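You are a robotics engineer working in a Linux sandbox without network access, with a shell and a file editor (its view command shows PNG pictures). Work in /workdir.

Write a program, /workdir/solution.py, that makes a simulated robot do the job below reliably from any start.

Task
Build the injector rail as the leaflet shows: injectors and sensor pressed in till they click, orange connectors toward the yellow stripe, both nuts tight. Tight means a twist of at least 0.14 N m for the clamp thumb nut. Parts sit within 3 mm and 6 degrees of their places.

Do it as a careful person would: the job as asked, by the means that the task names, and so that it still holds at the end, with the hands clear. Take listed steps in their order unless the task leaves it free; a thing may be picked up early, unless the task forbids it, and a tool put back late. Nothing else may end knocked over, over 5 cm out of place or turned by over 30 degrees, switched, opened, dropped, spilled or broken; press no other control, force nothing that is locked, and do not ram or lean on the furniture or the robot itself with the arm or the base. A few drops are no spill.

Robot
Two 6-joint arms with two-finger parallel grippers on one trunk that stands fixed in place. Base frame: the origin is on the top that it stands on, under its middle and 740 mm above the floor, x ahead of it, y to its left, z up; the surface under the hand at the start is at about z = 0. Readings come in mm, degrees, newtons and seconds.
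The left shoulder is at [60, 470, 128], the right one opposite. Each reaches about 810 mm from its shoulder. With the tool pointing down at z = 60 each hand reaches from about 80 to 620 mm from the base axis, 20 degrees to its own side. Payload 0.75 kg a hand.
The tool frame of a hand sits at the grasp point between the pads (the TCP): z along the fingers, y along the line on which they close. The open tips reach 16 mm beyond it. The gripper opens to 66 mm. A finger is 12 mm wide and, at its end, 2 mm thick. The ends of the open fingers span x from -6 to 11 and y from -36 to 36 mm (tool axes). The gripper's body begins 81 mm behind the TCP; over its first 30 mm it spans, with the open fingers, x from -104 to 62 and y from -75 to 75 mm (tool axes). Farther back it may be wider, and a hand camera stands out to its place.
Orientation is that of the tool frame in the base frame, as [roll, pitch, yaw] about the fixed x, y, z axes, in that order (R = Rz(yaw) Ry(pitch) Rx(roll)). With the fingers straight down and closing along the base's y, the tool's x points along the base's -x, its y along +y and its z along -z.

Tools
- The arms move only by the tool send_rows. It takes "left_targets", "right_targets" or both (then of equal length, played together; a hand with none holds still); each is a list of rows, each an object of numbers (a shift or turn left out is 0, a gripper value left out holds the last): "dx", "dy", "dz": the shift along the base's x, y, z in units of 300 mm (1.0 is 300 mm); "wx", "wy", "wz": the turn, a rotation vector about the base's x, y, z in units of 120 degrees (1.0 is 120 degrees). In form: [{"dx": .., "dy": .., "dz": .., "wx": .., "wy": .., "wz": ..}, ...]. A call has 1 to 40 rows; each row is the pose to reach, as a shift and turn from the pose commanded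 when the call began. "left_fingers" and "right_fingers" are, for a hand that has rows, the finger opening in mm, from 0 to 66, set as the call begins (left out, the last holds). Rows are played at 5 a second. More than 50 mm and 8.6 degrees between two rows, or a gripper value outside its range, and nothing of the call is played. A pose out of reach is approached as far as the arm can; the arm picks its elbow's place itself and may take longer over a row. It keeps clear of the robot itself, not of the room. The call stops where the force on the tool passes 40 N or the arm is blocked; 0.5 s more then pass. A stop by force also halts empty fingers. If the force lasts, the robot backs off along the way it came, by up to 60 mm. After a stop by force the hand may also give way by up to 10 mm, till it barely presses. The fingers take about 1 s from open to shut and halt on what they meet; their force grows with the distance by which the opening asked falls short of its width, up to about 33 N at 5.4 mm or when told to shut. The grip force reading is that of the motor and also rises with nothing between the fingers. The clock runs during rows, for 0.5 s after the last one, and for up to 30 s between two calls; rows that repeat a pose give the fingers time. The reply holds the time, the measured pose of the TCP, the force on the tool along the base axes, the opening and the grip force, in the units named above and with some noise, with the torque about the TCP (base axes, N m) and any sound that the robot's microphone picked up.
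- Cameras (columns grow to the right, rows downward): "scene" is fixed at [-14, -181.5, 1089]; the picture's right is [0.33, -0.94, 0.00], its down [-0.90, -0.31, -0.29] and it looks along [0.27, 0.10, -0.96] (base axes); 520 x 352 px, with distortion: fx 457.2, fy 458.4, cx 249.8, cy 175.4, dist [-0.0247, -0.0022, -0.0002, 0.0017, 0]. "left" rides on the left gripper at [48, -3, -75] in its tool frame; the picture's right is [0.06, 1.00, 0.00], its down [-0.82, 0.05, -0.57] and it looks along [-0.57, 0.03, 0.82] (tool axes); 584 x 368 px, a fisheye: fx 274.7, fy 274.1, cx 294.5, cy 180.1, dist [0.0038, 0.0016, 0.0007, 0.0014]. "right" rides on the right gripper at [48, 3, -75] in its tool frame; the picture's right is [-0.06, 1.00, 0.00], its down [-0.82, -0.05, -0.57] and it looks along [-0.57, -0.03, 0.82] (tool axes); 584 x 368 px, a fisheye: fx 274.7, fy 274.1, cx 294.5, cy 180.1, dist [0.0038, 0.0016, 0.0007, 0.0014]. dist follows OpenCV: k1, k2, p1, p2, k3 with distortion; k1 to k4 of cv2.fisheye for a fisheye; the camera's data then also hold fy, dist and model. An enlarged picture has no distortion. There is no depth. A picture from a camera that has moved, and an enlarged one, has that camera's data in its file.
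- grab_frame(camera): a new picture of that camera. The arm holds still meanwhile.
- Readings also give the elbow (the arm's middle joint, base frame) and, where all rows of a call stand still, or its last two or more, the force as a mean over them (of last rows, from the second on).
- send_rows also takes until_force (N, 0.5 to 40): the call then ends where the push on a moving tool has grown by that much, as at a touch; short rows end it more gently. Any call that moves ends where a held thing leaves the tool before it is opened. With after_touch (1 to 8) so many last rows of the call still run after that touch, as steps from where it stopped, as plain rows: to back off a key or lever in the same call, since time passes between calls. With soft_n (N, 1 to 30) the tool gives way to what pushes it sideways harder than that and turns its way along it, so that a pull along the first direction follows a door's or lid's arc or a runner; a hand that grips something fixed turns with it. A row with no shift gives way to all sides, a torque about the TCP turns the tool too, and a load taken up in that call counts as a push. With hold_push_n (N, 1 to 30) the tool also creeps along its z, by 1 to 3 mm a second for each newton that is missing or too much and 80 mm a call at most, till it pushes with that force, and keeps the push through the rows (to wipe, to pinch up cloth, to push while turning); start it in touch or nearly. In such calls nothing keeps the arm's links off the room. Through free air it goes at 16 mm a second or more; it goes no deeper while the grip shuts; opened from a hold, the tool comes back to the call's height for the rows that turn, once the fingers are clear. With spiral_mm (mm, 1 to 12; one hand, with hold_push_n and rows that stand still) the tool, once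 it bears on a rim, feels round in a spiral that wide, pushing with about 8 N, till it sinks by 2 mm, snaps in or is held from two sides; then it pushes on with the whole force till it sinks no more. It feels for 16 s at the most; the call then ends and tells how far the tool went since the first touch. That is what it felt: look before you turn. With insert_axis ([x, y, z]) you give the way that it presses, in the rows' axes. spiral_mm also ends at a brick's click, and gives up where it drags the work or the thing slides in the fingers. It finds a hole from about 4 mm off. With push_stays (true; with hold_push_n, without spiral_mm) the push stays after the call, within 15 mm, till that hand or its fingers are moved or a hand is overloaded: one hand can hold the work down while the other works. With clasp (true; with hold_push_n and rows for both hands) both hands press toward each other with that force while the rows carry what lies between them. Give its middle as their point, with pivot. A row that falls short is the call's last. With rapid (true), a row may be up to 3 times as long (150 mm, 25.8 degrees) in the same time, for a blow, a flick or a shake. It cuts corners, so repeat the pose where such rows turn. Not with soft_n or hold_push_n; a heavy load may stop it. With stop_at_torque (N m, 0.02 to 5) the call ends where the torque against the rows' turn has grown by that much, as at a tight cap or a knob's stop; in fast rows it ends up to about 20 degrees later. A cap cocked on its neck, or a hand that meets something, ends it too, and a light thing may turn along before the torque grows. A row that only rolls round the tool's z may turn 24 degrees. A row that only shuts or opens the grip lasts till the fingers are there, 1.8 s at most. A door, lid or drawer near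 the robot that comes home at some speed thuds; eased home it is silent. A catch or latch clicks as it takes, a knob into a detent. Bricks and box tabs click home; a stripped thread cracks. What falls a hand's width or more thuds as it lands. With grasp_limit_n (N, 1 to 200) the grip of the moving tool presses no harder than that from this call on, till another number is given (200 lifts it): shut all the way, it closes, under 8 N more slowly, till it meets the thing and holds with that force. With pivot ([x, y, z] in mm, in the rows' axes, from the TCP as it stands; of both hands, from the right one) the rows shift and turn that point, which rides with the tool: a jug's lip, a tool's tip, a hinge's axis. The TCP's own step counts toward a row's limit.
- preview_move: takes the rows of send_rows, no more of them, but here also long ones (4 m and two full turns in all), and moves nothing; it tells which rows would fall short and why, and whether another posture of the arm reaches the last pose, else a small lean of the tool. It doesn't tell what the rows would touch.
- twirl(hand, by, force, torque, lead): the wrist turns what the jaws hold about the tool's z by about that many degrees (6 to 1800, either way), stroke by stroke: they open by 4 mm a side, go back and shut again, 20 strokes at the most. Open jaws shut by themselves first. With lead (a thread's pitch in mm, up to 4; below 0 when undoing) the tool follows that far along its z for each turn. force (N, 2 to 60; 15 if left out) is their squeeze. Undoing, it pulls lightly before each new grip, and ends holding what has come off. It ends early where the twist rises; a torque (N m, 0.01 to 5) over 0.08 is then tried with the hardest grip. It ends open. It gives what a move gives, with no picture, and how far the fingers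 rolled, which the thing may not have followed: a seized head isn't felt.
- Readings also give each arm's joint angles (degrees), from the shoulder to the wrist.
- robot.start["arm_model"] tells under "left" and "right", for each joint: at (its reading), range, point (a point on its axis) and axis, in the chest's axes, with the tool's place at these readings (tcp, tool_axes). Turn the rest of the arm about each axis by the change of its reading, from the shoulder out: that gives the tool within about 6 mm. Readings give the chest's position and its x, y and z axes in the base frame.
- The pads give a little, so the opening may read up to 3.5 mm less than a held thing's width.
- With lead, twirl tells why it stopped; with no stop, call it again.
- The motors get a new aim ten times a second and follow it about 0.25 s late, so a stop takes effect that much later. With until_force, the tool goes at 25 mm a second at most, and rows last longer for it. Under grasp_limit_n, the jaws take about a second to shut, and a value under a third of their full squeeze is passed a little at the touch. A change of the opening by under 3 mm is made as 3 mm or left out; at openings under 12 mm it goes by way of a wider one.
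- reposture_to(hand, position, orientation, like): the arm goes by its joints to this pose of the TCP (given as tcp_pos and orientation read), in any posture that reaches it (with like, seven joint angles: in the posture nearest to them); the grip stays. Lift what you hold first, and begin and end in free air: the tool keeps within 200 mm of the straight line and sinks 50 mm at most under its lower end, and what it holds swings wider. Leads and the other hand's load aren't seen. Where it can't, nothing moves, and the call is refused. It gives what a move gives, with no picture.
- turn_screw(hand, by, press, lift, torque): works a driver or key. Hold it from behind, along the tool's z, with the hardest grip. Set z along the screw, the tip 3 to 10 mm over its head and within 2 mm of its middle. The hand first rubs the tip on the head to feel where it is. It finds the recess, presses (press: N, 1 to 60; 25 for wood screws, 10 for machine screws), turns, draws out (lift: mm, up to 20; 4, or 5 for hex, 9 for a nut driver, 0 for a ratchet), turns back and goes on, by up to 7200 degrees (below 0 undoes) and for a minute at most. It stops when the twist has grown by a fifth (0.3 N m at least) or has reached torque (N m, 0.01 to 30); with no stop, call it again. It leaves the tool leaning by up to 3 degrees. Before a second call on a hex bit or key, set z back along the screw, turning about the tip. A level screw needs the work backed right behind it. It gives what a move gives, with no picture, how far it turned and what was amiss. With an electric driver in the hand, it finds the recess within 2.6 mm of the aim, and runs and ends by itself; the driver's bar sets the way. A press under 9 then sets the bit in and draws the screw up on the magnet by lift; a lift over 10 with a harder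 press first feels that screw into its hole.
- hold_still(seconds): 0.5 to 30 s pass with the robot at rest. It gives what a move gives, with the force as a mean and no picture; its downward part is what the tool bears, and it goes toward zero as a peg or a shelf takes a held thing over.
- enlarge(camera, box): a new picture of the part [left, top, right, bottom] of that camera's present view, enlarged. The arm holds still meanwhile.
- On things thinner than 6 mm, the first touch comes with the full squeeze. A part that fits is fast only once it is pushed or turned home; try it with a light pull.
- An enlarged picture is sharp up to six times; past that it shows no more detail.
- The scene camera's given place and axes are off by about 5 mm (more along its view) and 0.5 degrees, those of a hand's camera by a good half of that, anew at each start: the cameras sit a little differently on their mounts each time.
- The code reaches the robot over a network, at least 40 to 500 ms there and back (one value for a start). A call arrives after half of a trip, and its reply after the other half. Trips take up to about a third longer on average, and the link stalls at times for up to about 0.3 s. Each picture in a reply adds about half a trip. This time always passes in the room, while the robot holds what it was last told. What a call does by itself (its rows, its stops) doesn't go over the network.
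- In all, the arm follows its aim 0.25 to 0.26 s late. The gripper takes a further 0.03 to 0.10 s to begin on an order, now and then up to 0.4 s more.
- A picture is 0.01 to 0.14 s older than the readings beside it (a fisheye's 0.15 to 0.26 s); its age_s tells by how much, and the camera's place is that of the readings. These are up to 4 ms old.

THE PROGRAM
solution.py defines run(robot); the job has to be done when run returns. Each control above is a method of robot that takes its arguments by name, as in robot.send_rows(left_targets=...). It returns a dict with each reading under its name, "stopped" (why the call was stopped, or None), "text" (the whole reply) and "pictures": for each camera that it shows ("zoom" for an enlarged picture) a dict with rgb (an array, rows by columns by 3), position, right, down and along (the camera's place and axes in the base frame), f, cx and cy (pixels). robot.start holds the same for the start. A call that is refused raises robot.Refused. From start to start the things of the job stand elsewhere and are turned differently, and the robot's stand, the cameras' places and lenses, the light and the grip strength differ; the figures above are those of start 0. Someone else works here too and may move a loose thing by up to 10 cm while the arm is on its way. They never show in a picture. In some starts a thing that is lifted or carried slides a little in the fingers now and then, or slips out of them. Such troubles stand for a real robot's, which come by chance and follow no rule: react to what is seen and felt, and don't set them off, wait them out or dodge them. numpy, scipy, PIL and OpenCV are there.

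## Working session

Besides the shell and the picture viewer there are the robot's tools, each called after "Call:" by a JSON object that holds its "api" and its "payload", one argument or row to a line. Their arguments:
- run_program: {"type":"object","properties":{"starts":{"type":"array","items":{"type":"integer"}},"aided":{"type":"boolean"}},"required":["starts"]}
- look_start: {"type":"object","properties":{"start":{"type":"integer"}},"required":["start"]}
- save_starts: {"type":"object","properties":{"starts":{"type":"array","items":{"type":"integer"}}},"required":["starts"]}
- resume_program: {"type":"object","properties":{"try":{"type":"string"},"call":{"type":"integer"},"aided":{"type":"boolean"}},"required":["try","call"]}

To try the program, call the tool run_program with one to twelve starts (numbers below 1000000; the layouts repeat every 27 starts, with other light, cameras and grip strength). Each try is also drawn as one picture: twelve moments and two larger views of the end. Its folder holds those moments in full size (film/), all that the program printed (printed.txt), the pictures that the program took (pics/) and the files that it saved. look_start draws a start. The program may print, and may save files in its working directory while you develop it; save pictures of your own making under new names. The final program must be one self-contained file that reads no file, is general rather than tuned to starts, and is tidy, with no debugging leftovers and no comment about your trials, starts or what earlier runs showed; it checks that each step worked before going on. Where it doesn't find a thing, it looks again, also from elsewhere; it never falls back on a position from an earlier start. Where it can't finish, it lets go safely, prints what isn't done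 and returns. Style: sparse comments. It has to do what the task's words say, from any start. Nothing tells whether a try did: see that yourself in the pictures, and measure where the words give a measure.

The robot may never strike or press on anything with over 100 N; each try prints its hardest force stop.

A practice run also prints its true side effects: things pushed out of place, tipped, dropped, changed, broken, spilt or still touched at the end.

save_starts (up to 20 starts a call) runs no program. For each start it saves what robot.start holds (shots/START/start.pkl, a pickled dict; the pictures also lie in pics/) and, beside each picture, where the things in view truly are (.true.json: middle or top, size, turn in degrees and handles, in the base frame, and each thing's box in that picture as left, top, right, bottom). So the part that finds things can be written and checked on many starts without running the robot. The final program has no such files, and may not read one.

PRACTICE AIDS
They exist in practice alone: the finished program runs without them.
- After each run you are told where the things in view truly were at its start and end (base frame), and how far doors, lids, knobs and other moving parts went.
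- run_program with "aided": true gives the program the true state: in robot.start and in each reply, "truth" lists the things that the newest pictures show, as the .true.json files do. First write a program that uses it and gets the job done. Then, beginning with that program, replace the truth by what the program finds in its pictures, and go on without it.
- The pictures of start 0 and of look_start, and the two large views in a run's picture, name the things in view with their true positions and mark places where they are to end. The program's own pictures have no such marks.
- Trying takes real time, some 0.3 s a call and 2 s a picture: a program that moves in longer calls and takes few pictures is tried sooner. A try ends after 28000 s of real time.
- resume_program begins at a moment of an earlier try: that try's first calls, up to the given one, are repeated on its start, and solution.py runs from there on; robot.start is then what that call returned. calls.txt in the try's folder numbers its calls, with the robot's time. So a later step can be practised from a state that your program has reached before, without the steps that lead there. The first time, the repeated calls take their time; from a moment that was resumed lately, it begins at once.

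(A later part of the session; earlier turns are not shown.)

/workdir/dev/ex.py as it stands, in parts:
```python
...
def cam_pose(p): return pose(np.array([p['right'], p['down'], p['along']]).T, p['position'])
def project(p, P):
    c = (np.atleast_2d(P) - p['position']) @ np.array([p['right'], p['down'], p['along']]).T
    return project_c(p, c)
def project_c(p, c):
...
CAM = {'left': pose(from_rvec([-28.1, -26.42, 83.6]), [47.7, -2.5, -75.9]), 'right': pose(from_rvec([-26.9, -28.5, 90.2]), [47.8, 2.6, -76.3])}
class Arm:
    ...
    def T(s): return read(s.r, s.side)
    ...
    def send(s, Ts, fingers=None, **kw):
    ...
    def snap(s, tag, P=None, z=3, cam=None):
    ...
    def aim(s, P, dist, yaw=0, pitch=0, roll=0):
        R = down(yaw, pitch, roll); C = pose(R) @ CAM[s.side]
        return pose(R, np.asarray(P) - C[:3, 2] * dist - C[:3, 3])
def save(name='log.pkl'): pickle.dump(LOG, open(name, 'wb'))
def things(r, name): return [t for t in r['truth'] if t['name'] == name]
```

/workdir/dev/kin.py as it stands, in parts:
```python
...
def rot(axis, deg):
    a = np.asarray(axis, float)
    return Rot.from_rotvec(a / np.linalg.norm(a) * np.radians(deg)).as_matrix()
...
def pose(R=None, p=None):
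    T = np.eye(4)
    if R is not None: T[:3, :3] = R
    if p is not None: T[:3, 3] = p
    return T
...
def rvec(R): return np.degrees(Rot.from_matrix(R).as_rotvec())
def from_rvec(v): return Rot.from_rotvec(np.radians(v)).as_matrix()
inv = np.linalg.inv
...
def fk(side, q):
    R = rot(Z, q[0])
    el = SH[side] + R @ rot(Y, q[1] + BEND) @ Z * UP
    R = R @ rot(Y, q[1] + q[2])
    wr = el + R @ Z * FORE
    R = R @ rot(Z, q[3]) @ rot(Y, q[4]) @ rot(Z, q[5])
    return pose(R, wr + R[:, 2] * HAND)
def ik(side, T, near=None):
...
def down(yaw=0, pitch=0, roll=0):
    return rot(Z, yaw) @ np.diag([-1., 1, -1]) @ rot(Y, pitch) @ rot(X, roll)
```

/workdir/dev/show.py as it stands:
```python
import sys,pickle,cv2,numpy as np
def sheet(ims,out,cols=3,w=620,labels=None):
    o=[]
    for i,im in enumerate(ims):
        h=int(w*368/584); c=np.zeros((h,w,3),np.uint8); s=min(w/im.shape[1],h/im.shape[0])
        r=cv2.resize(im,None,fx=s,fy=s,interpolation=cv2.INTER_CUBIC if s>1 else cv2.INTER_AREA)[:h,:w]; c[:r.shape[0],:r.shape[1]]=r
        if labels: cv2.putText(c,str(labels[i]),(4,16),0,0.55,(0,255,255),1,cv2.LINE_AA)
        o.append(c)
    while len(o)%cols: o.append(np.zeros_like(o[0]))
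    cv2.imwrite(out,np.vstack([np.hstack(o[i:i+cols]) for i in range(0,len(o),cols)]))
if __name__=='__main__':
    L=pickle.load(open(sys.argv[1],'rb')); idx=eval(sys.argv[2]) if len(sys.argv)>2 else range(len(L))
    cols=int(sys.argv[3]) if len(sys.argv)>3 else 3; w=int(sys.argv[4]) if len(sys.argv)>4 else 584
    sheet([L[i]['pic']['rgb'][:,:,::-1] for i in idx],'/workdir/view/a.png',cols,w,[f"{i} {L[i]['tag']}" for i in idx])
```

View /workdir/view/a.png

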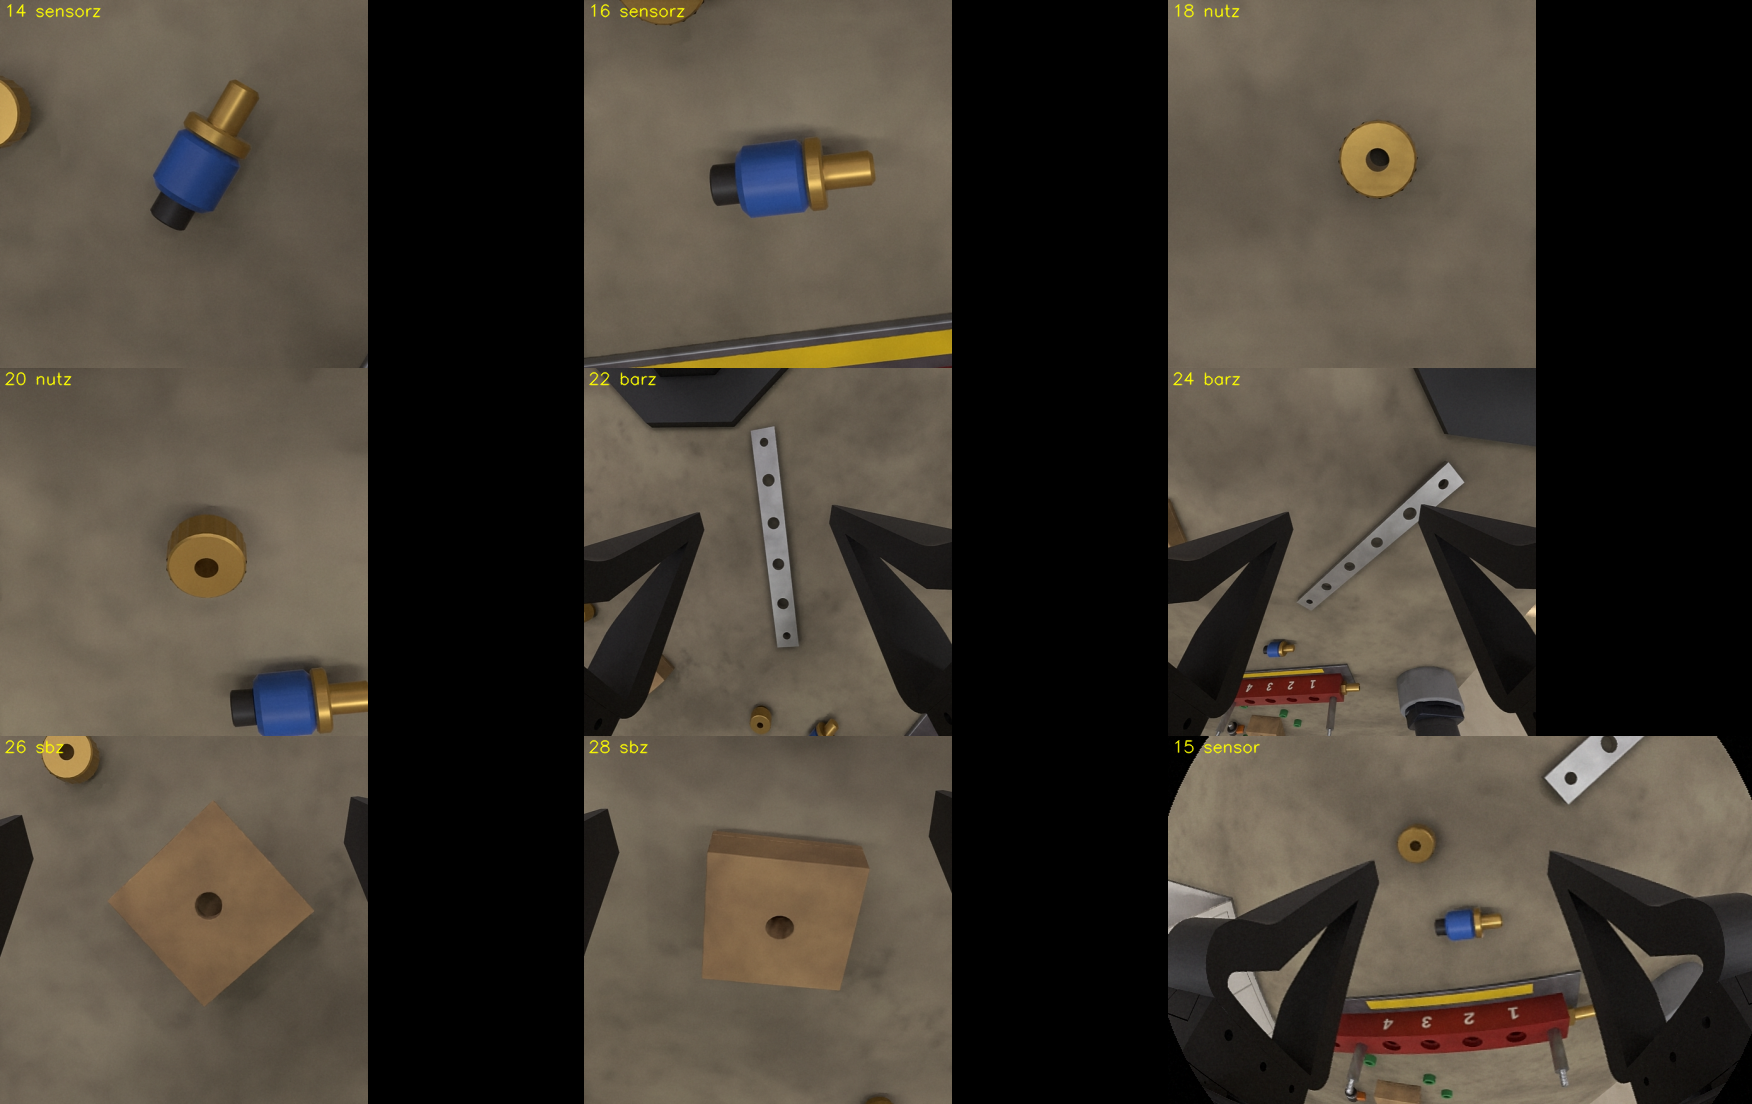

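```bash
cd /workdir; cat >> dev/ex.py <<'E'
LO = np.array([-170, -100, 25, -170, -100, -172.]); HI = np.array([170, 68, 175, 170, 124, 172.])
def ok(q): return q is not None and (q > LO).all() and (q < HI).all()
def jpath(side, qa, qb, step=40, turn=7.5):
    n = 1
    while True:
        Ts = [fk(side, qa + (qb - qa) * k / n) for k in range(n + 1)]
        m = max(max(np.linalg.norm(a[:3, 3] - b[:3, 3]) / step, np.linalg.norm(rvec(a[:3, :3] @ b[:3, :3].T)) / turn) for a, b in zip(Ts, Ts[1:]))
        if m <= 1: return Ts[1:]
        n = int(n * m) + 1
def jgo(s, T, hold=2, **kw):
    qb = ik(s.side, T)
    if not ok(qb):
        print('unreachable', T[:3, 3], qb); return None
    return s.send(jpath(s.side, ik(s.side, s.cmd, s.q), qb) + [T] * hold, **kw)
Arm.jgo = jgo
E
cat > solution.py <<'E'
import sys; sys.path.insert(0,'/workdir/dev')
from ex import *
def run(robot):
    L,R=Arm(robot,'left'),Arm(robot,'right')
    Rl=pose(rot(Z,18),[260,49,0])
    def W(x,y,z): return (Rl@[x,y,z,1])[:3]
    for x in (-110,-40,30,100): L.snap('scene',W(x,0,40),6,'scene')
    for x in (-110,-60,0,60,110):
        P=W(x,0,36)
        if L.jgo(L.aim(P,230,-72,35),hold=3): L.snap('top'); L.snap('topz',P,3)
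    for x in (-100,0,100):
        P=W(x,0,45)
        if L.jgo(L.aim(P,230,-72,-25),hold=3): L.snap('side'); L.snap('sidez',P,2.5)
    L.jgo(pose(down(-90),[300,170,200]),hold=3)
    R.jgo(pose(down(90,-55),[300,-130,290]),hold=3)
    R.snap('grip'); R.snap('gripz',[300,170,270],1.6)
    L.jgo(pose(down(0),[300,170,200]),hold=3)
    R.snap('gripz',[300,170,270],1.6)
    L.snap('scene',[300,170,280],4,'scene')
    L.jgo(pose(down(-180),[300,170,200]),hold=3,fingers=20)
    R.snap('gripz',[300,170,270],1.6);R.snap('gripz',[300,170,220],3.5)
    L.jgo(pose(down(-90),[300,170,200]),hold=3,fingers=20)
    R.snap('gripz',[300,170,220],3.5)
    L.snap('scene',[300,170,280],4,'scene')
    save()
E
```

```text
(no output)
```

Call:
{"api": "run_program", "payload": {
  "starts": [4]
}}

```text
start 4: the program ran to its end; ended at 32 s after 26 calls; force stops 0; side effects: none; picture: runs/007_start4/film.png
truly, at the start (base frame, mm): injector rail body middle [260.0, 49.0, 45.0], turned 18.0 degrees; injector seal middle [396.0, 424.0, 6.0], turned -167.0 degrees; injector seal middle [349.0, 169.0, 6.0], turned 44.0 degrees; injector seal middle [238.0, 261.0, 6.0], turned -125.0 degrees; injector seal middle [267.0, 205.0, 6.0], turned -165.0 degrees; clamp bar middle [147.0, -258.0, 4.0], turned -125.0 degrees; gas injector middle [262.0, 493.0, 10.0], turned 62.0 degrees; gas injector middle [400.0, 327.0, 10.0], turned 176.0 degrees; gas injector middle [185.0, 397.0, 10.0], turned 103.0 degrees; gas injector middle [380.0, 503.0, 10.0], turned -113.0 degrees; clamp thumb nut middle [286.0, -129.0, 8.0], turned -21.0 degrees; clamp thumb nut middle [361.0, -347.0, 8.0], turned 131.0 degrees; pressure sensor middle [248.0, -75.0, 11.0], turned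 16.0 degrees; sensor block middle [360.0, -260.0, 10.0], turned -90.0 degrees; injector block middle [315.0, 350.0, 16.0], turned -90.0 degrees; leaflet middle [583.0, 133.0, 133.0], turned -96.0 degrees
truly, at the end (base frame, mm): injector rail body middle [260.0, 49.0, 45.0], turned 18.0 degrees; injector seal middle [396.0, 424.0, 6.0], turned -167.0 degrees; injector seal middle [349.0, 169.0, 6.0], turned 44.0 degrees; injector seal middle [238.0, 261.0, 6.0], turned -125.0 degrees; injector seal middle [267.0, 205.0, 6.0], turned -165.0 degrees; clamp bar middle [147.0, -258.0, 4.0], turned -125.0 degrees; gas injector middle [262.0, 493.0, 10.0], turned 62.0 degrees; gas injector middle [400.0, 327.0, 10.0], turned 176.0 degrees; gas injector middle [185.0, 397.0, 10.0], turned 103.0 degrees; gas injector middle [380.0, 503.0, 10.0], turned -113.0 degrees; clamp thumb nut middle [286.0, -129.0, 8.0], turned -21.0 degrees; clamp thumb nut middle [361.0, -347.0, 8.0], turned 131.0 degrees; pressure sensor middle [248.0, -75.0, 11.0], turned 16.0 degrees; injector block middle [315.0, 350.0, 16.0], turned -90.0 degrees; leaflet middle [583.0, 133.0, 133.0], turned -96.0 degrees; sensor block middle [360.0, -260.0, 10.0], turned -90.0 degrees
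unreachable [148.66  17.72 176.33] None
unreachable [196.21  33.17 176.33] None
unreachable [253.28  51.71 176.33] None
unreachable [310.34  70.25 176.33] None
unreachable [357.89  85.7  176.33] None
```

```bash
cd /workdir; python3 - <<'E'
import pickle,cv2,sys
sys.path.insert(0,'dev')
L=pickle.load(open('runs/007_start4/log.pkl','rb'))
print([(i,l['tag']) for i,l in enumerate(L)])
E
sed -i 's/h=int(w\*368\/584); c=/h=int(w*max(i.shape[0]\/i.shape[1] for i in ims)); c=/' dev/show.py
python3 dev/show.py runs/007_start4/log.pkl "[i for i,l in enumerate(L) if l['tag'] in ('gripz',)]" 3 620
```

```text
[(0, 'scene'), (1, 'scene'), (2, 'scene'), (3, 'scene'), (4, 'side'), (5, 'sidez'), (6, 'side'), (7, 'sidez'), (8, 'side'), (9, 'sidez'), (10, 'grip'), (11, 'gripz'), (12, 'gripz'), (13, 'scene'), (14, 'gripz'), (15, 'gripz'), (16, 'gripz'), (17, 'scene')]
```

View /workdir/view/a.png

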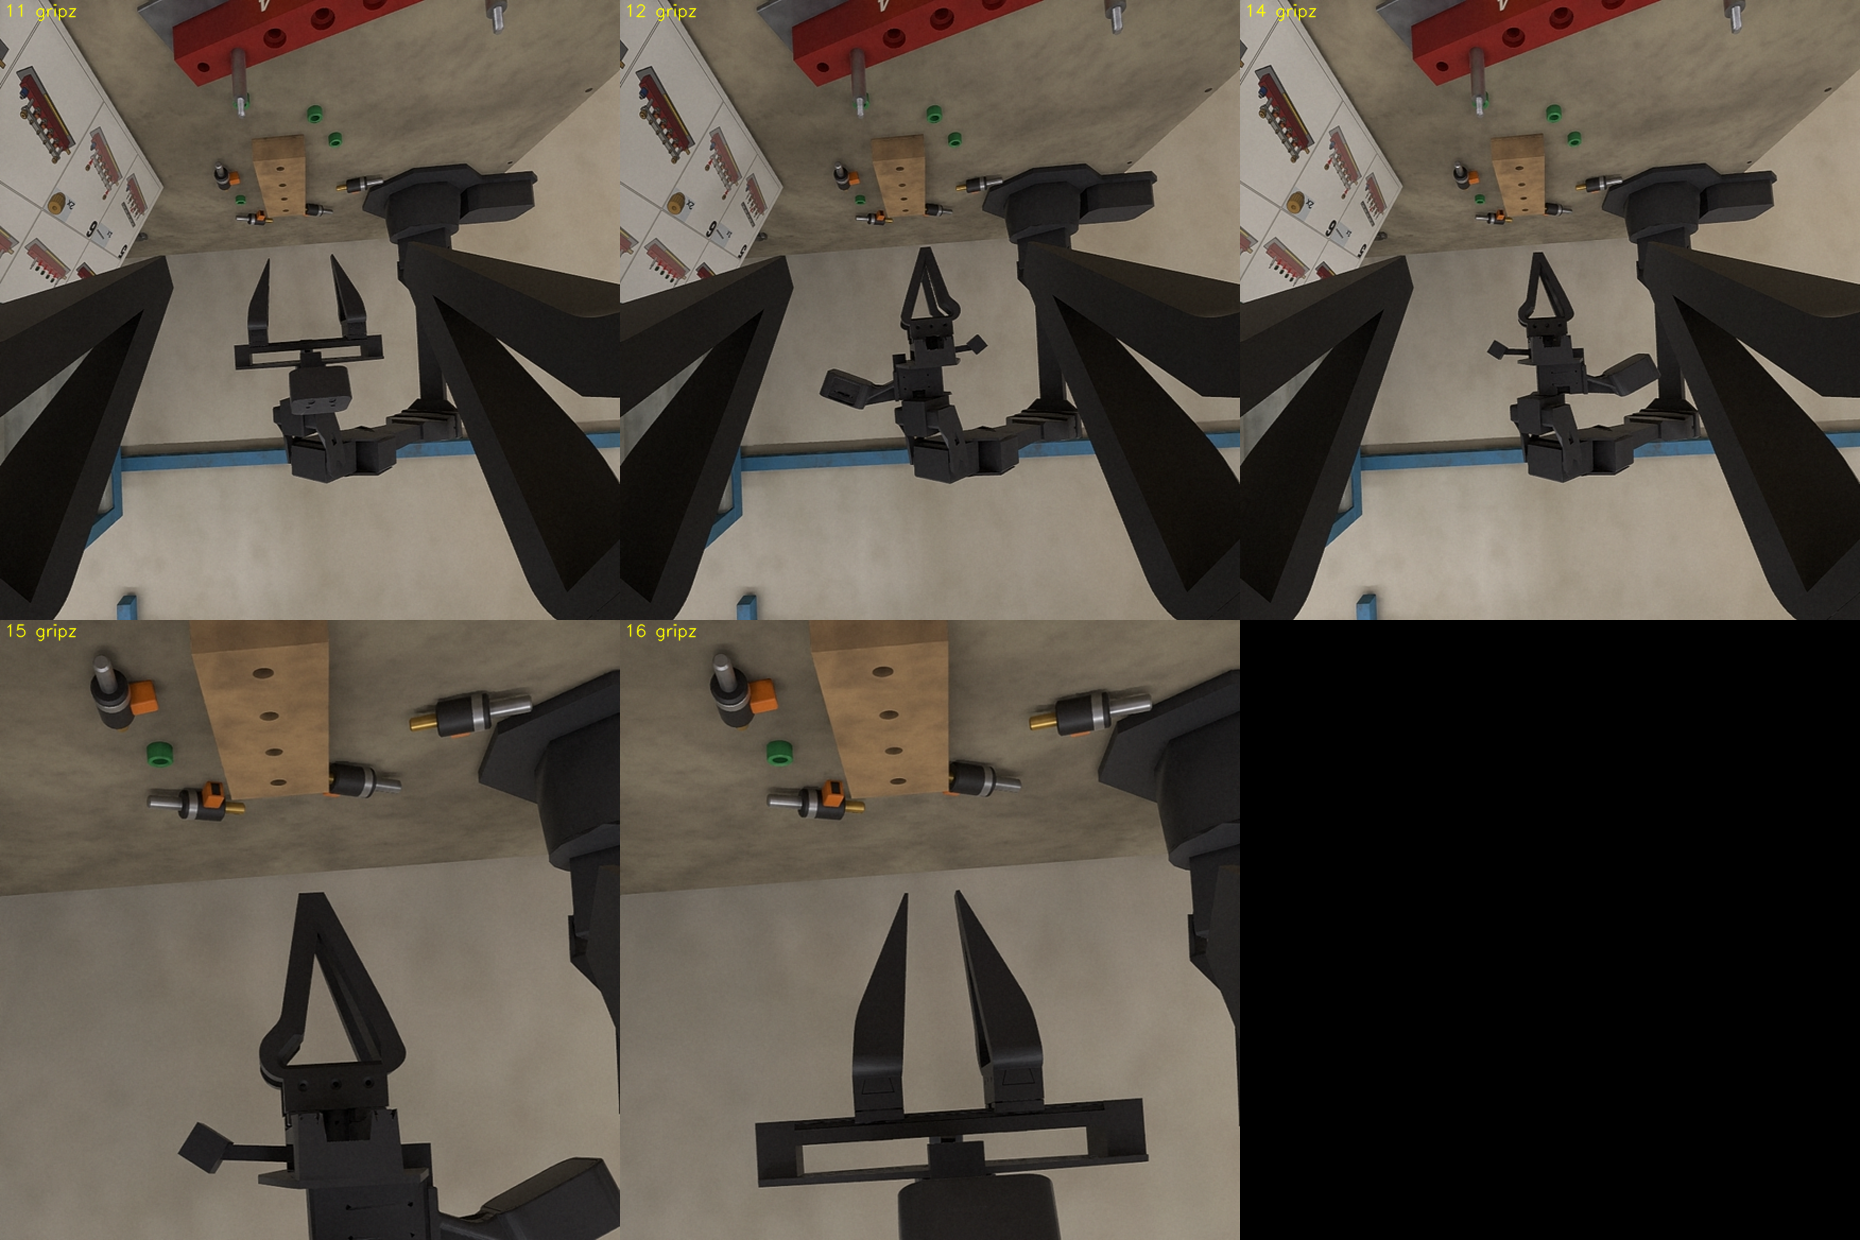

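```bash
cd /workdir; python3 dev/show.py runs/007_start4/log.pkl "[5,7,9]" 3 620; cp view/a.png view/b.png; python3 dev/show.py runs/007_start4/log.pkl "[0,3]" 2 930; python3 -c "
import cv2,numpy as np
cv2.imwrite('view/a.png',np.vstack([cv2.imread('view/a.png'),cv2.imread('view/b.png')]))"
```

```text
(no output)
```

View /workdir/view/a.png

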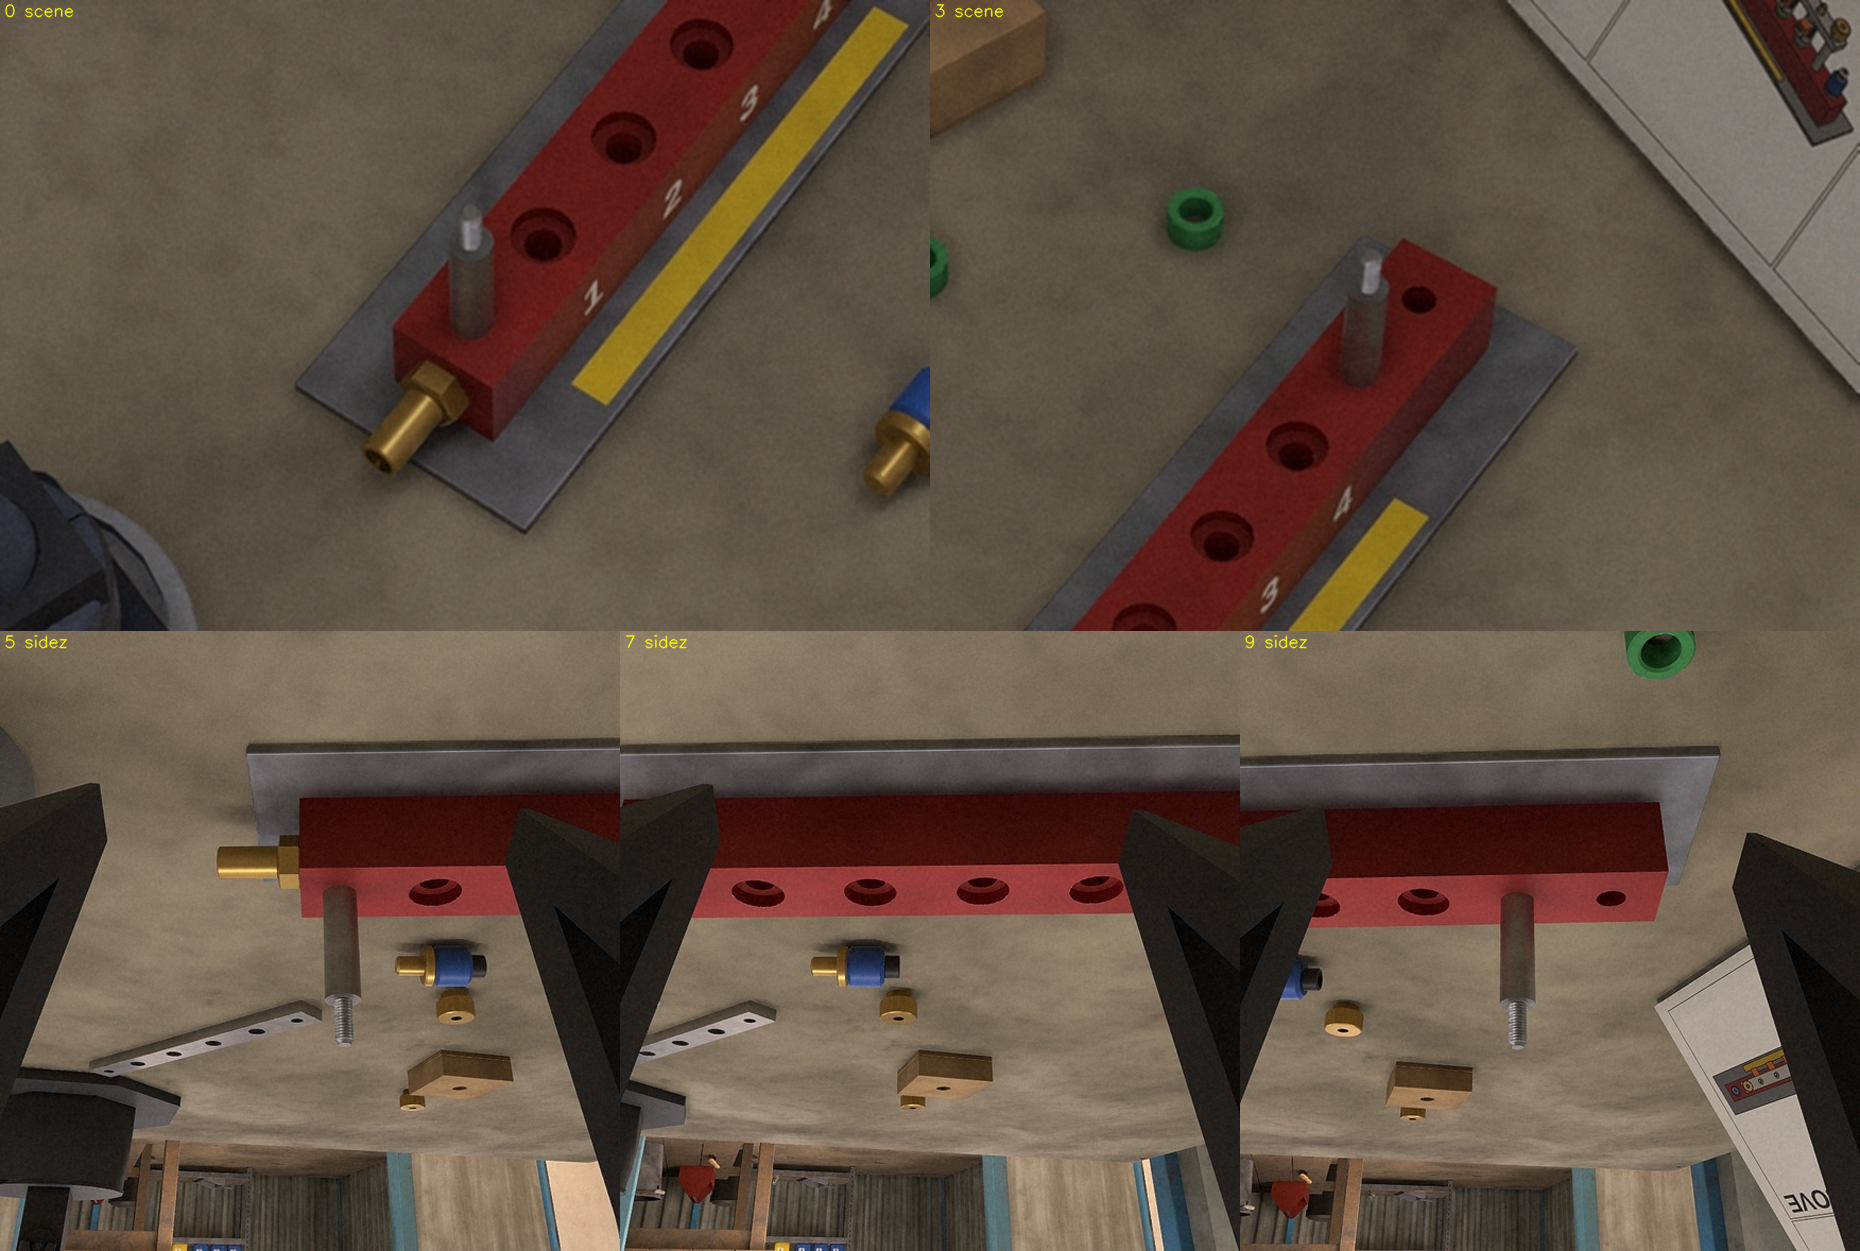

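```bash
cd /workdir; cat > dev/m1.py <<'E'
from ex import *
from scipy.optimize import least_squares
L=pickle.load(open('/workdir/runs/007_start4/log.pkl','rb'))
names='px0 px1 pz rx0 rx1 ry rz p1 pitch s0 s1 sh sx t0 t1 ty0 ty1'.split()
x0=[-140,150,4,-120,135,17,34,-70,40,-105,85,74,115,-90,70,-34,-22]
def pts(d):
    g=lambda i:(d['p1']+d['pitch']*i,0,d['rz'])
    A=[((297,385),(d['px0'],40,d['pz'])),((525,530),(d['px0'],-40,d['pz'])),((394,325),(d['rx0'],d['ry'],d['rz'])),((494,381),(d['rx0'],-d['ry'],d['rz'])),((494,440),(d['rx0'],-d['ry'],d['pz'])),
       ((543,235),g(0)),((623,137),g(1)),((701,45),g(2)),((472,327),(d['s0'],0,d['rz'])),((471,243),(d['s0'],0,d['sh'])),((471,210),(d['s0'],0,90)),
       ((572,384),(d['t0'],d['ty1'],d['pz'])),((607,405),(d['t0'],d['ty0'],d['pz'])),((874,7),(d['t1'],d['ty1'],d['pz'])),((908,26),(d['t1'],d['ty0'],d['pz']))]
    B=[((1578,350),(d['px1'],-40,d['pz'])),((1365,236),(d['px1'],40,d['pz'])),((1403,239),(d['rx1'],d['ry'],d['rz'])),((1497,289),(d['rx1'],-d['ry'],d['rz'])),((1419,299),(d['sx'],0,d['rz'])),
       ((1361,376),(d['s1'],0,d['rz'])),((1368,287),(d['s1'],0,d['sh'])),((1371,255),(d['s1'],0,90)),((1297,446),g(3)),((1221,535),g(2)),((1395,499),(d['t1'],d['ty1'],d['pz'])),((1428,517),(d['t1'],d['ty0'],d['pz']))]
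    C=[((247,745),(d['px0'],40,0)),((247,753),(d['px0'],40,d['pz'])),((300,798),(d['rx0'],d['ry'],d['pz'])),((300,868),(d['rx0'],d['ry'],d['rz'])),((302,917),(d['rx0'],-d['ry'],d['rz'])),((435,891),g(0)),((343,999),(d['s0'],0,d['sh'])),((344,1044),(d['s0'],0,90))]
    D=[((1719,746),(d['px1'],40,0)),((1719,755),(d['px1'],40,d['pz'])),((1659,802),(d['rx1'],d['ry'],d['pz'])),((1667,871),(d['rx1'],d['ry'],d['rz'])),((1654,920),(d['rx1'],-d['ry'],d['rz'])),((1611,898),(d['sx'],0,d['rz'])),((1423,902),g(3)),((1517,1001),(d['s1'],0,d['sh'])),((1517,1047),(d['s1'],0,90))]
    return [(0,A,(0,0),930/520,0),(3,B,(930,0),930/520,0),(5,C,(0,631),620/368,1),(9,D,(1240,631),620/368,2)]
def res(x):
    d=dict(zip(names,x)); o=[]
    for i,A,off,sc,k in pts(d):
        e=x[len(names)+6*k:][:6]
        T=pose(from_rvec(e[3:])@rot(Z,18),np.array([260,49,0])+e[:3])
        P=np.array([a[1] for a in A])@T[:3,:3].T+T[:3,3]
        u=(np.array([a[0] for a in A])-off+.5)/sc-.5
        o+=list((project(L[i]['pic'],P)-u).ravel())
    o+=list(x[len(names):][:6]/[8,8,8,.5,.5,.5]*.5); o.append(d['p1']+1.5*d['pitch'])
    return np.array(o)
s=least_squares(res,np.r_[x0,np.zeros(18)])
print(dict(zip(names,s.x.round(1).tolist()))); print(s.x[len(names):].reshape(-1,6)); print(np.abs(s.fun).max(),s.fun.std())
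E
cd dev; python3 m1.py
```

```text
{'px0': -125.7, 'px1': 164.4, 'pz': 2.9, 'rx0': -108.5, 'rx1': 146.3, 'ry': 16.6, 'rz': 33.0, 'p1': -61.1, 'pitch': 40.7, 's0': -96.4, 's1': 93.4, 'sh': 73.9, 'sx': 128.6, 't0': -80.8, 't1': 80.8, 'ty0': -35.8, 'ty1': -23.9}
[[ -10.09   -1.17   -5.6    -0.06    0.69    0.17]
 [ -28.42 -108.91 -140.55    8.21   10.66   -5.34]
 [ -42.1   -95.29 -110.2     5.8    10.26   -4.06]]
2.2615695474145525 0.8986166883314656
```

```bash
cd /workdir/dev; sed -i 's#620/368#620/584#g' m1.py; python3 m1.py
```

```text
{'px0': -126.0, 'px1': 164.7, 'pz': 3.5, 'rx0': -108.7, 'rx1': 147.6, 'ry': 16.7, 'rz': 33.9, 'p1': -60.8, 'pitch': 40.5, 's0': -95.9, 's1': 95.0, 'sh': 74.4, 'sx': 129.7, 't0': -80.8, 't1': 81.4, 'ty0': -36.0, 'ty1': -24.0}
[[ -8.16   1.23 -11.3   -0.23   0.49   0.11]
 [  1.96   7.16 -11.15   0.4    2.35   3.77]
 [ -4.71 -11.12  -2.77   0.1    2.71   4.14]]
2.60624246014072 0.6364944360021556
```

```bash
cd /workdir/dev; cat > vis.py <<'E'
import cv2
from scipy.spatial import ConvexHull
from scipy.ndimage import map_coordinates
from kin import *
from ex import project_c, cam_pose

def apply(T, P): return np.asarray(P) @ T[:3, :3].T + T[:3, 3]
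def ring(r, z, x=0, y=0, n=48):
    a = np.arange(n) * 2 * np.pi / n
    return np.c_[x + r * np.cos(a), y + r * np.sin(a), np.full(n, z)]
class Solid:
    def __init__(s, pts, colour=None):
        s.pts, s.colour = np.array(pts, float), colour
        s.planes = np.unique(ConvexHull(s.pts).equations.round(5), axis=0)
def lathe(profile, colour=None, x=0, y=0): return Solid(np.vstack([ring(r, z, x, y) for r, z in profile]), colour)
def rod(r, z0, z1, colour=None, x=0, y=0): return lathe([(r, z0), (r, z1)], colour, x, y)
def box(xs, ys, zs, colour=None): return Solid([(x, y, z) for x in xs for y in ys for z in zs], colour)
class Hole:
    def __init__(s, r, z, colour, x=0, y=0): s.pts, s.colour, s.planes = ring(r, z, x, y), colour, None

def hidden(P, eye, solids, margin=-0.15):
    out = np.zeros(len(P), bool)
    for s in solids:
        if s.planes is None: continue
        a = P @ s.planes[:, :3].T + s.planes[:, 3] - margin
        b = (eye - P) @ s.planes[:, :3].T
        t = -a / np.where(np.abs(b) < 1e-9, 1e-9, b)
        out |= np.maximum(np.where(b < 0, t, 0).max(1), 0) < np.where(b >= 0, t, 1).min(1)
    return out

def outline(model, T, pic, blockers=(), gap=6):
    """Visible outline points of a model at pose T (camera frame): points, pixels, outward normals, colours."""
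    P, D, C = [], [], []
    h, w = pic['rgb'].shape[:2]
    for s in model:
        if s.colour is None: continue
        c = apply(T, s.pts)
        if c[:, 2].min() < 5:
            if c[:, 2].max() < 20: continue
            c = c.copy(); c[:, 2] = np.maximum(c[:, 2], 5)
        idx = cv2.convexHull((c[:, :2] / c[:, 2:]).astype('f4') * 1000, returnPoints=False)[:, 0]
        a, b = s.pts[idx], s.pts[np.roll(idx, -1)]
        l = np.linalg.norm(b - a, axis=1); end = np.cumsum(l)
        n = int(np.clip(end[-1] * pic['f'] / np.linalg.norm(c, axis=1).min() / gap, 12, 300))
        at = (np.arange(n) + .5) * end[-1] / n; k = np.searchsorted(end, at)
        d = (b - a)[k] / l[k, None]
        P.append(b[k] - d * (end[k] - at)[:, None]); D.append(d * (-1 if s.planes is None else 1)); C += [s.colour] * n
    P, D, C = np.vstack(P), np.vstack(D), np.array(C)
    c = apply(T, P)
    u = project_c(pic, c); t = project_c(pic, apply(T, P + .05 * D)) - u
    N = np.c_[t[:, 1], -t[:, 0]] / (np.linalg.norm(t, axis=1)[:, None] + 1e-12)
    keep = (c[:, 2] > 10) & (u > 4).all(1) & (u < [w - 5, h - 5]).all(1)
    keep[keep] &= ~hidden(P[keep], inv(T)[:3, 3], model)
    for solids, B in blockers:
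        keep[keep] &= ~hidden(apply(inv(B), c[keep]), inv(B)[:3, 3], solids, 0.5)
    return P[keep], u[keep], N[keep], C[keep]

def feature(pic, colour):
    if 'maps' not in pic: pic['maps'] = {}
    if colour not in pic['maps']:
        im = cv2.GaussianBlur(pic['rgb'].astype('f4'), (0, 0), 0.8) + 12
        r, g, b = np.log(im).transpose(2, 0, 1)
        R, G, B = (im / 100).transpose(2, 0, 1)
        F = {'red': R - G, 'port': r, 'green': (g - r) * 1.5, 'orange': (R - G) * 1.5, 'blue': b - r, 'brass': (G - B) * 2, 'yellow': G - B,
             'black': -(r + g + b) / 3, 'light': (g + b) / 2}[colour]
        pic['maps'][colour] = F
    return pic['maps'][colour]

def slopes(pic, colour, sigma):
    key = colour, round(sigma, 1)
    F = feature(pic, colour)
    if key not in pic['maps']:
        G = cv2.GaussianBlur(F, (0, 0), sigma)
        k = -np.hypot(sigma, 1.2) * 2.5 / 8
        pic['maps'][key] = np.dstack([cv2.Sobel(G, -1, 1, 0), cv2.Sobel(G, -1, 0, 1)]) * k
    return pic['maps'][key]

def response(pic, U, N, C, sigma):
    """How strongly each colour falls off along the normal, 0 to 1, at pixels U (points x trials x 2)."""
    S = np.zeros(U.shape[:2], 'f4')
    for colour in set(C):
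        m = C == colour
        g = cv2.remap(slopes(pic, colour, sigma), U[m].astype('f4'), None, cv2.INTER_LINEAR)
        S[m] = (g * N[m, None]).sum(2)
    return S / (np.abs(S) + 0.15)

def nudge(T, x, centre):
    R = from_rvec(x[3:]); c = apply(T, centre)
    return pose(R, c - R @ c + x[:3]) @ T

def fit(model, T0, pic, blockers=(), reach=6., sd=(5, 3), centre=None, info=None):
    """Pose of the model in the camera frame, from its outline; also the share of the outline that was found."""
    T = T0.copy()
    P, u, N, C = outline(model, T, pic, blockers)
    if len(P) < 12: return T, 0.
    centre = P.mean(0) if centre is None else centre
    c0 = apply(T0, centre); scale = pic['f'] / np.linalg.norm(c0)
    W = np.diag(1 / np.repeat(np.array(sd, float), 3) ** 2) if info is None else info
    if reach * scale > 6:
        step = max(1.5, reach * scale / 25); g = np.arange(-reach * scale, reach * scale + .1, step)
        G = np.stack(np.meshgrid(g, g), -1).reshape(-1, 2)
        S = response(pic, u[:, None] + G, N, C, max(step, .5 * scale)).clip(0).mean(0)
        S *= 1 - .2 * (G ** 2).sum(1) / (reach * scale) ** 2
        J = (project_c(pic, c0 + np.eye(3)) - project_c(pic, c0)).T
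        T[:3, 3] += np.linalg.pinv(J) @ G[S.argmax()]
    for span in np.maximum(np.array([2.5, 2, 1.3, .8, .5, .4]) * scale, [6, 5, 4, 3, 2.5, 2]):
        P, u, N, C = outline(model, T, pic, blockers)
        if len(P) < 12: return T, 0.
        t = np.linspace(-span, span, 41)
        S = response(pic, u[:, None] + t[:, None] * N[:, None], N, C, max(.7, span / 8))
        raw = S / (1 - np.abs(S))
        peak = np.zeros_like(S, bool); peak[:, 1:-1] = (raw[:, 1:-1] >= raw[:, :-2]) & (raw[:, 1:-1] > raw[:, 2:])
        V = np.where(peak, S * (1 - .4 * (t / span) ** 2), 0); k = V.argmax(1)
        d, w0 = t[k], np.clip(V.max(1) * 2 - .3, 0, 1)
        J = np.stack([((project_c(pic, apply(nudge(T, e * .01, centre), P)) - u) * N).sum(1) * 100 for e in np.eye(6)], 1)
        off = np.r_[apply(T, centre) - c0, rvec(T[:3, :3] @ T0[:3, :3].T)]
        x = np.zeros(6)
        for tol in (span, span / 2, span / 3, span / 4):
            w = w0 / (1 + ((d - J @ x) / tol) ** 2) ** 2
            H = J.T * w / max(2, span / 2) ** 2
            x = np.linalg.solve(H @ J + W, H @ d - W @ off)
        T = nudge(T, x, centre)
    fit.H = H @ J; fit.last = (P, u, N, C, d - J @ x, w0)
    return T, float(np.mean((w0 > .2) & (np.abs(d - J @ x) < max(1.2, .25 * scale))))

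def draw(pic, items, blockers=(), k=1):
    im = np.ascontiguousarray(pic['rgb'][:, :, ::-1]); im = cv2.resize(im, None, fx=k, fy=k, interpolation=cv2.INTER_CUBIC)
    for (model, T), col in zip(items, [(0, 255, 255), (255, 255, 0), (255, 0, 255), (0, 255, 0)] * 9):
        for x, y in outline(model, T, pic, blockers)[1]:
            cv2.circle(im, (int(((x + .5) * k - .5) * 16), int(((y + .5) * k - .5) * 16)), 12, col, -1, cv2.LINE_AA, 4)
    return im

def rail_model(rx0=-108, rx1=146, ry=16.5, rz=34, pz=3.5, pr=9.4, sx=128, sr=5.3, t=80, ty0=-36, ty1=-24, pitch=40):
    return ([box((rx0, rx1), (-ry, ry), (pz, rz), 'red'), box((-t, t), (ty0, ty1), (pz - .1, pz + .1), 'yellow'), Hole(sr, rz, 'port', sx), box((-138, rx0), (-9, 9), (10, 28))]
        + [Hole(pr, rz, 'port', x * pitch) for x in (-1.5, -.5, .5, 1.5)] + [rod(6.5, rz, 74, None, x) for x in (-95, 95)] + [rod(3.5, 74, 90, None, x) for x in (-95, 95)])
RAIL = rail_model()
def fingers(opening, grow=0):
    out = []
    for s in (-1, 1):
        pts = [(x, s * (opening / 2 + y), z) for z, xs, th in ((16, (-3 - grow, 7 + grow), 2), (-46, (-25 - grow, 31 + grow), 19)) for x in xs for y in (-grow, th + grow)]
        out.append(Solid(pts, 'black'))
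    return out
E
cat > t1.py <<'E'
from ex import *
from vis import *
from show import sheet
import time
L=pickle.load(open('/workdir/runs/007_start4/log.pkl','rb'))
Rl=pose(rot(Z,18),np.array([260,49,0])-rot(Z,18)@[12.5,0,0])
ims=[]
for i in (0,3,4,5,7,9):
    l=L[i]; p=l['pic']; T0=inv(cam_pose(p))@Rl
    B=[(fingers(66,1),inv(CAM['left']))] if l['cam']!='scene' else []
    t=time.time(); T,q=fit(RAIL,T0,p,B,reach=20,sd=(10,4)); T,q=fit(RAIL,T,p,B,reach=2,sd=(10,4))
    E=cam_pose(p)@T@inv(Rl)
    print(i,q,time.time()-t,rvec(E[:3,:3]),(cam_pose(p)@T)[:3,3]-Rl[:3,3])
    ims.append(draw(p,[(RAIL,T)],B))
sheet(ims,'/workdir/view/a.png',3,584)
E
python3 t1.py
```

```text
0 0.9222614840989399 0.13673710823059082 [-1.74 -0.45 -0.02] [ 0.63  1.12 -3.83]
3 0.9095238095238095 0.10532593727111816 [-1.16 -0.29 -0.14] [ 0.07  0.87 -2.55]
4 0.9444444444444444 0.07545900344848633 [0.73 1.79 4.08] [11.68 13.81 -8.33]
5 0.983739837398374 0.11519670486450195 [0.92 1.64 4.53] [12.05 13.58 -8.45]
7 0.9572649572649573 0.12038350105285645 [0.83 2.37 4.21] [ 8.67  4.96 -6.51]
9 0.9631578947368421 0.11041021347045898 [0.05 2.89 3.63] [ 6.99 -3.64 -0.65]
```

View /workdir/view/a.png

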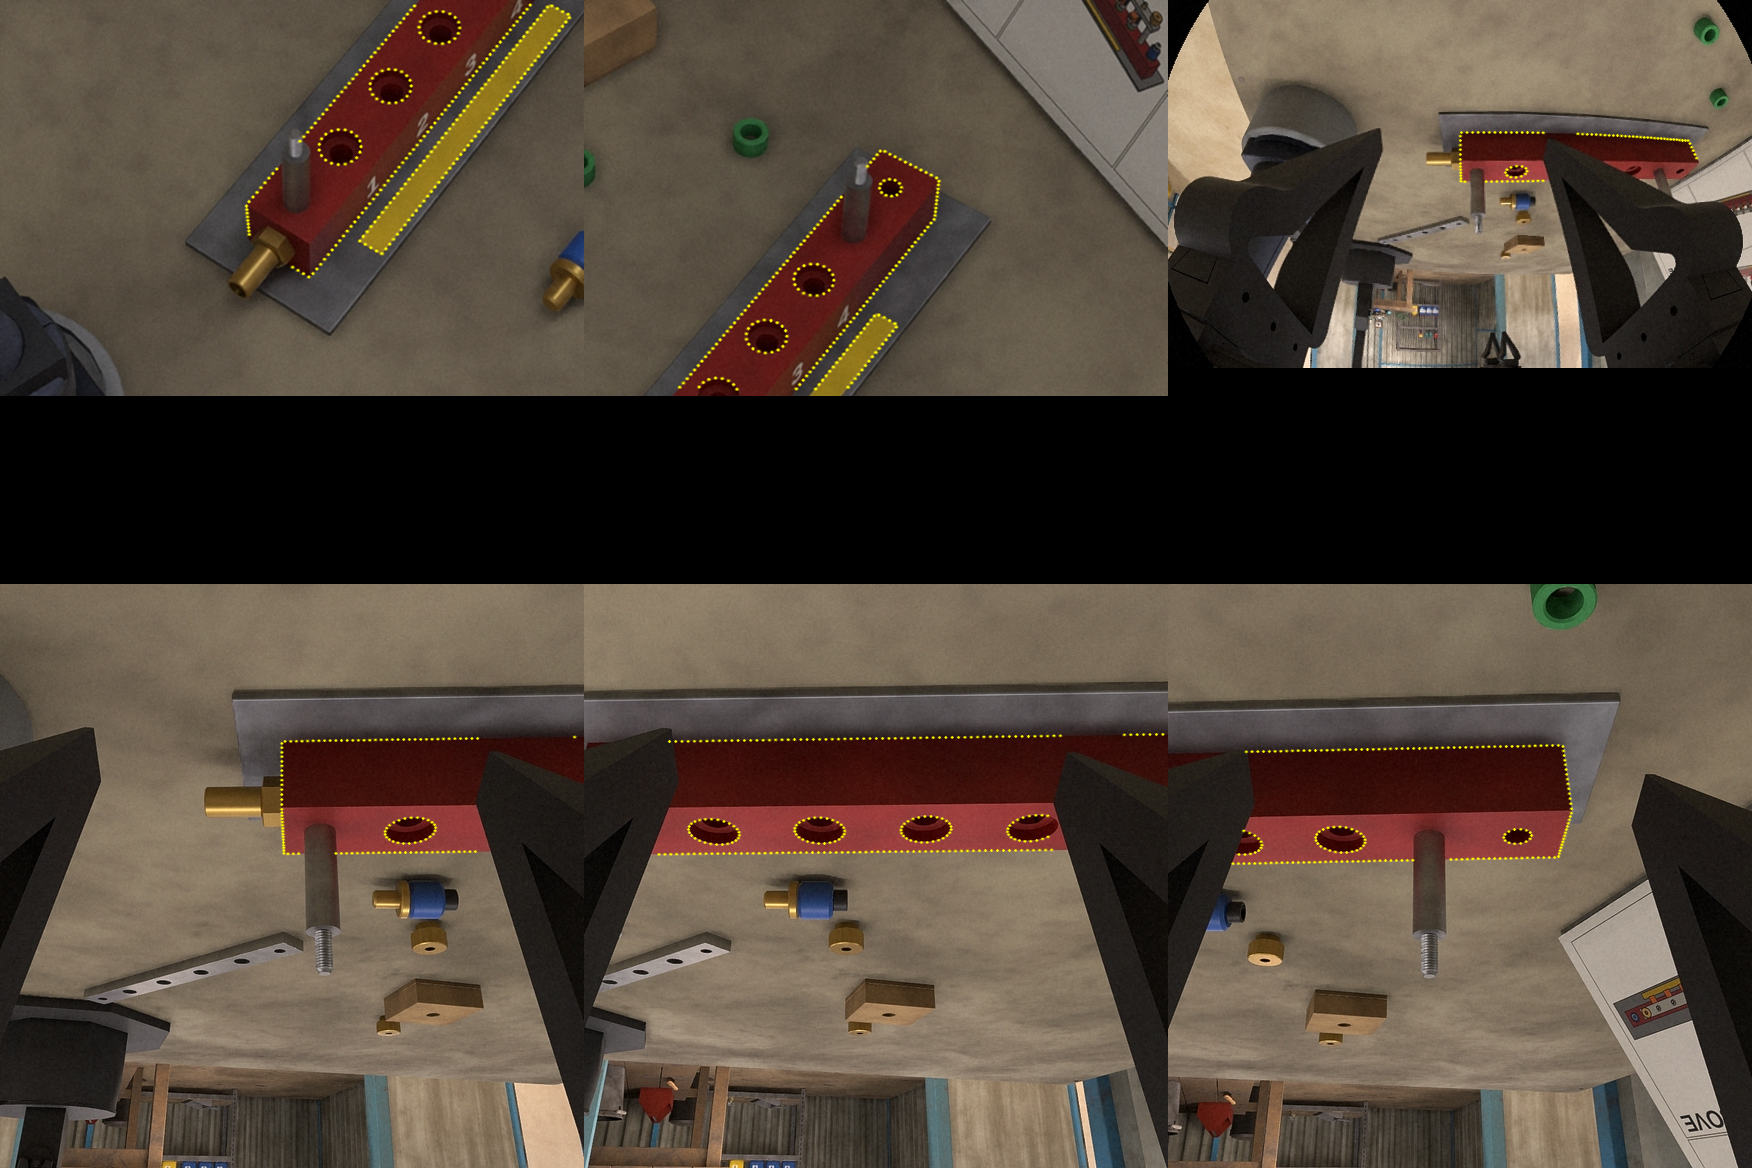

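```bash
cd /workdir; cat > solution.py <<'E'
import sys; sys.path.insert(0,'/workdir/dev')
from ex import *
def run(robot):
    t=things(robot.start,'injector rail body')[0]
    Rl=pose(rot(Z,t['yaw']),np.array(t['centre'])*[1,1,0]-rot(Z,t['yaw'])@[12.5,0,0])
    pickle.dump(Rl,open('rail.pkl','wb'))
    rng=np.random.default_rng(1)
    arms=Arm(robot,'left'),Arm(robot,'right')
    for A,s in zip(arms,(1,-1)): A.jgo(pose(down(),[300,s*470,250]))
    for A,s in zip(arms,(1,-1)):
        poses=[]
        while len(poses)<36:
            P=(Rl@[rng.uniform(-70,110),0,34,1])[:3]
            T=A.aim(P,rng.uniform(170,330),rng.uniform(-180,180),rng.uniform(-25,35),rng.uniform(-25,25))
            q=ik(A.side,T)
            if ok(q) and T[2,3]>125 and T[0,3]<400 and (T@[-104,0,-81,1])[2]>130 and (T@[-104,0,-81,1])[0]<450 and np.hypot(*T[:2,3])>170: poses.append((q[5],T,P))
        poses.sort(key=lambda a:a[0])
        for _,T,P in poses:
            A.jgo(T,hold=4); A.snap('rail',P,1.8)
        _,T,P=poses[18]; q=ik(A.side,T)
        for j in range(6):
            for d in (-4,4):
                A.jgo(fk(A.side,q+np.eye(6)[j]*d)); A.jgo(T,hold=4); A.snap(f'back{j}{d:+d}',P,1.8)
        A.jgo(pose(down(),[300,s*470,250]))
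    save()
E
```

```text
(no output)
```

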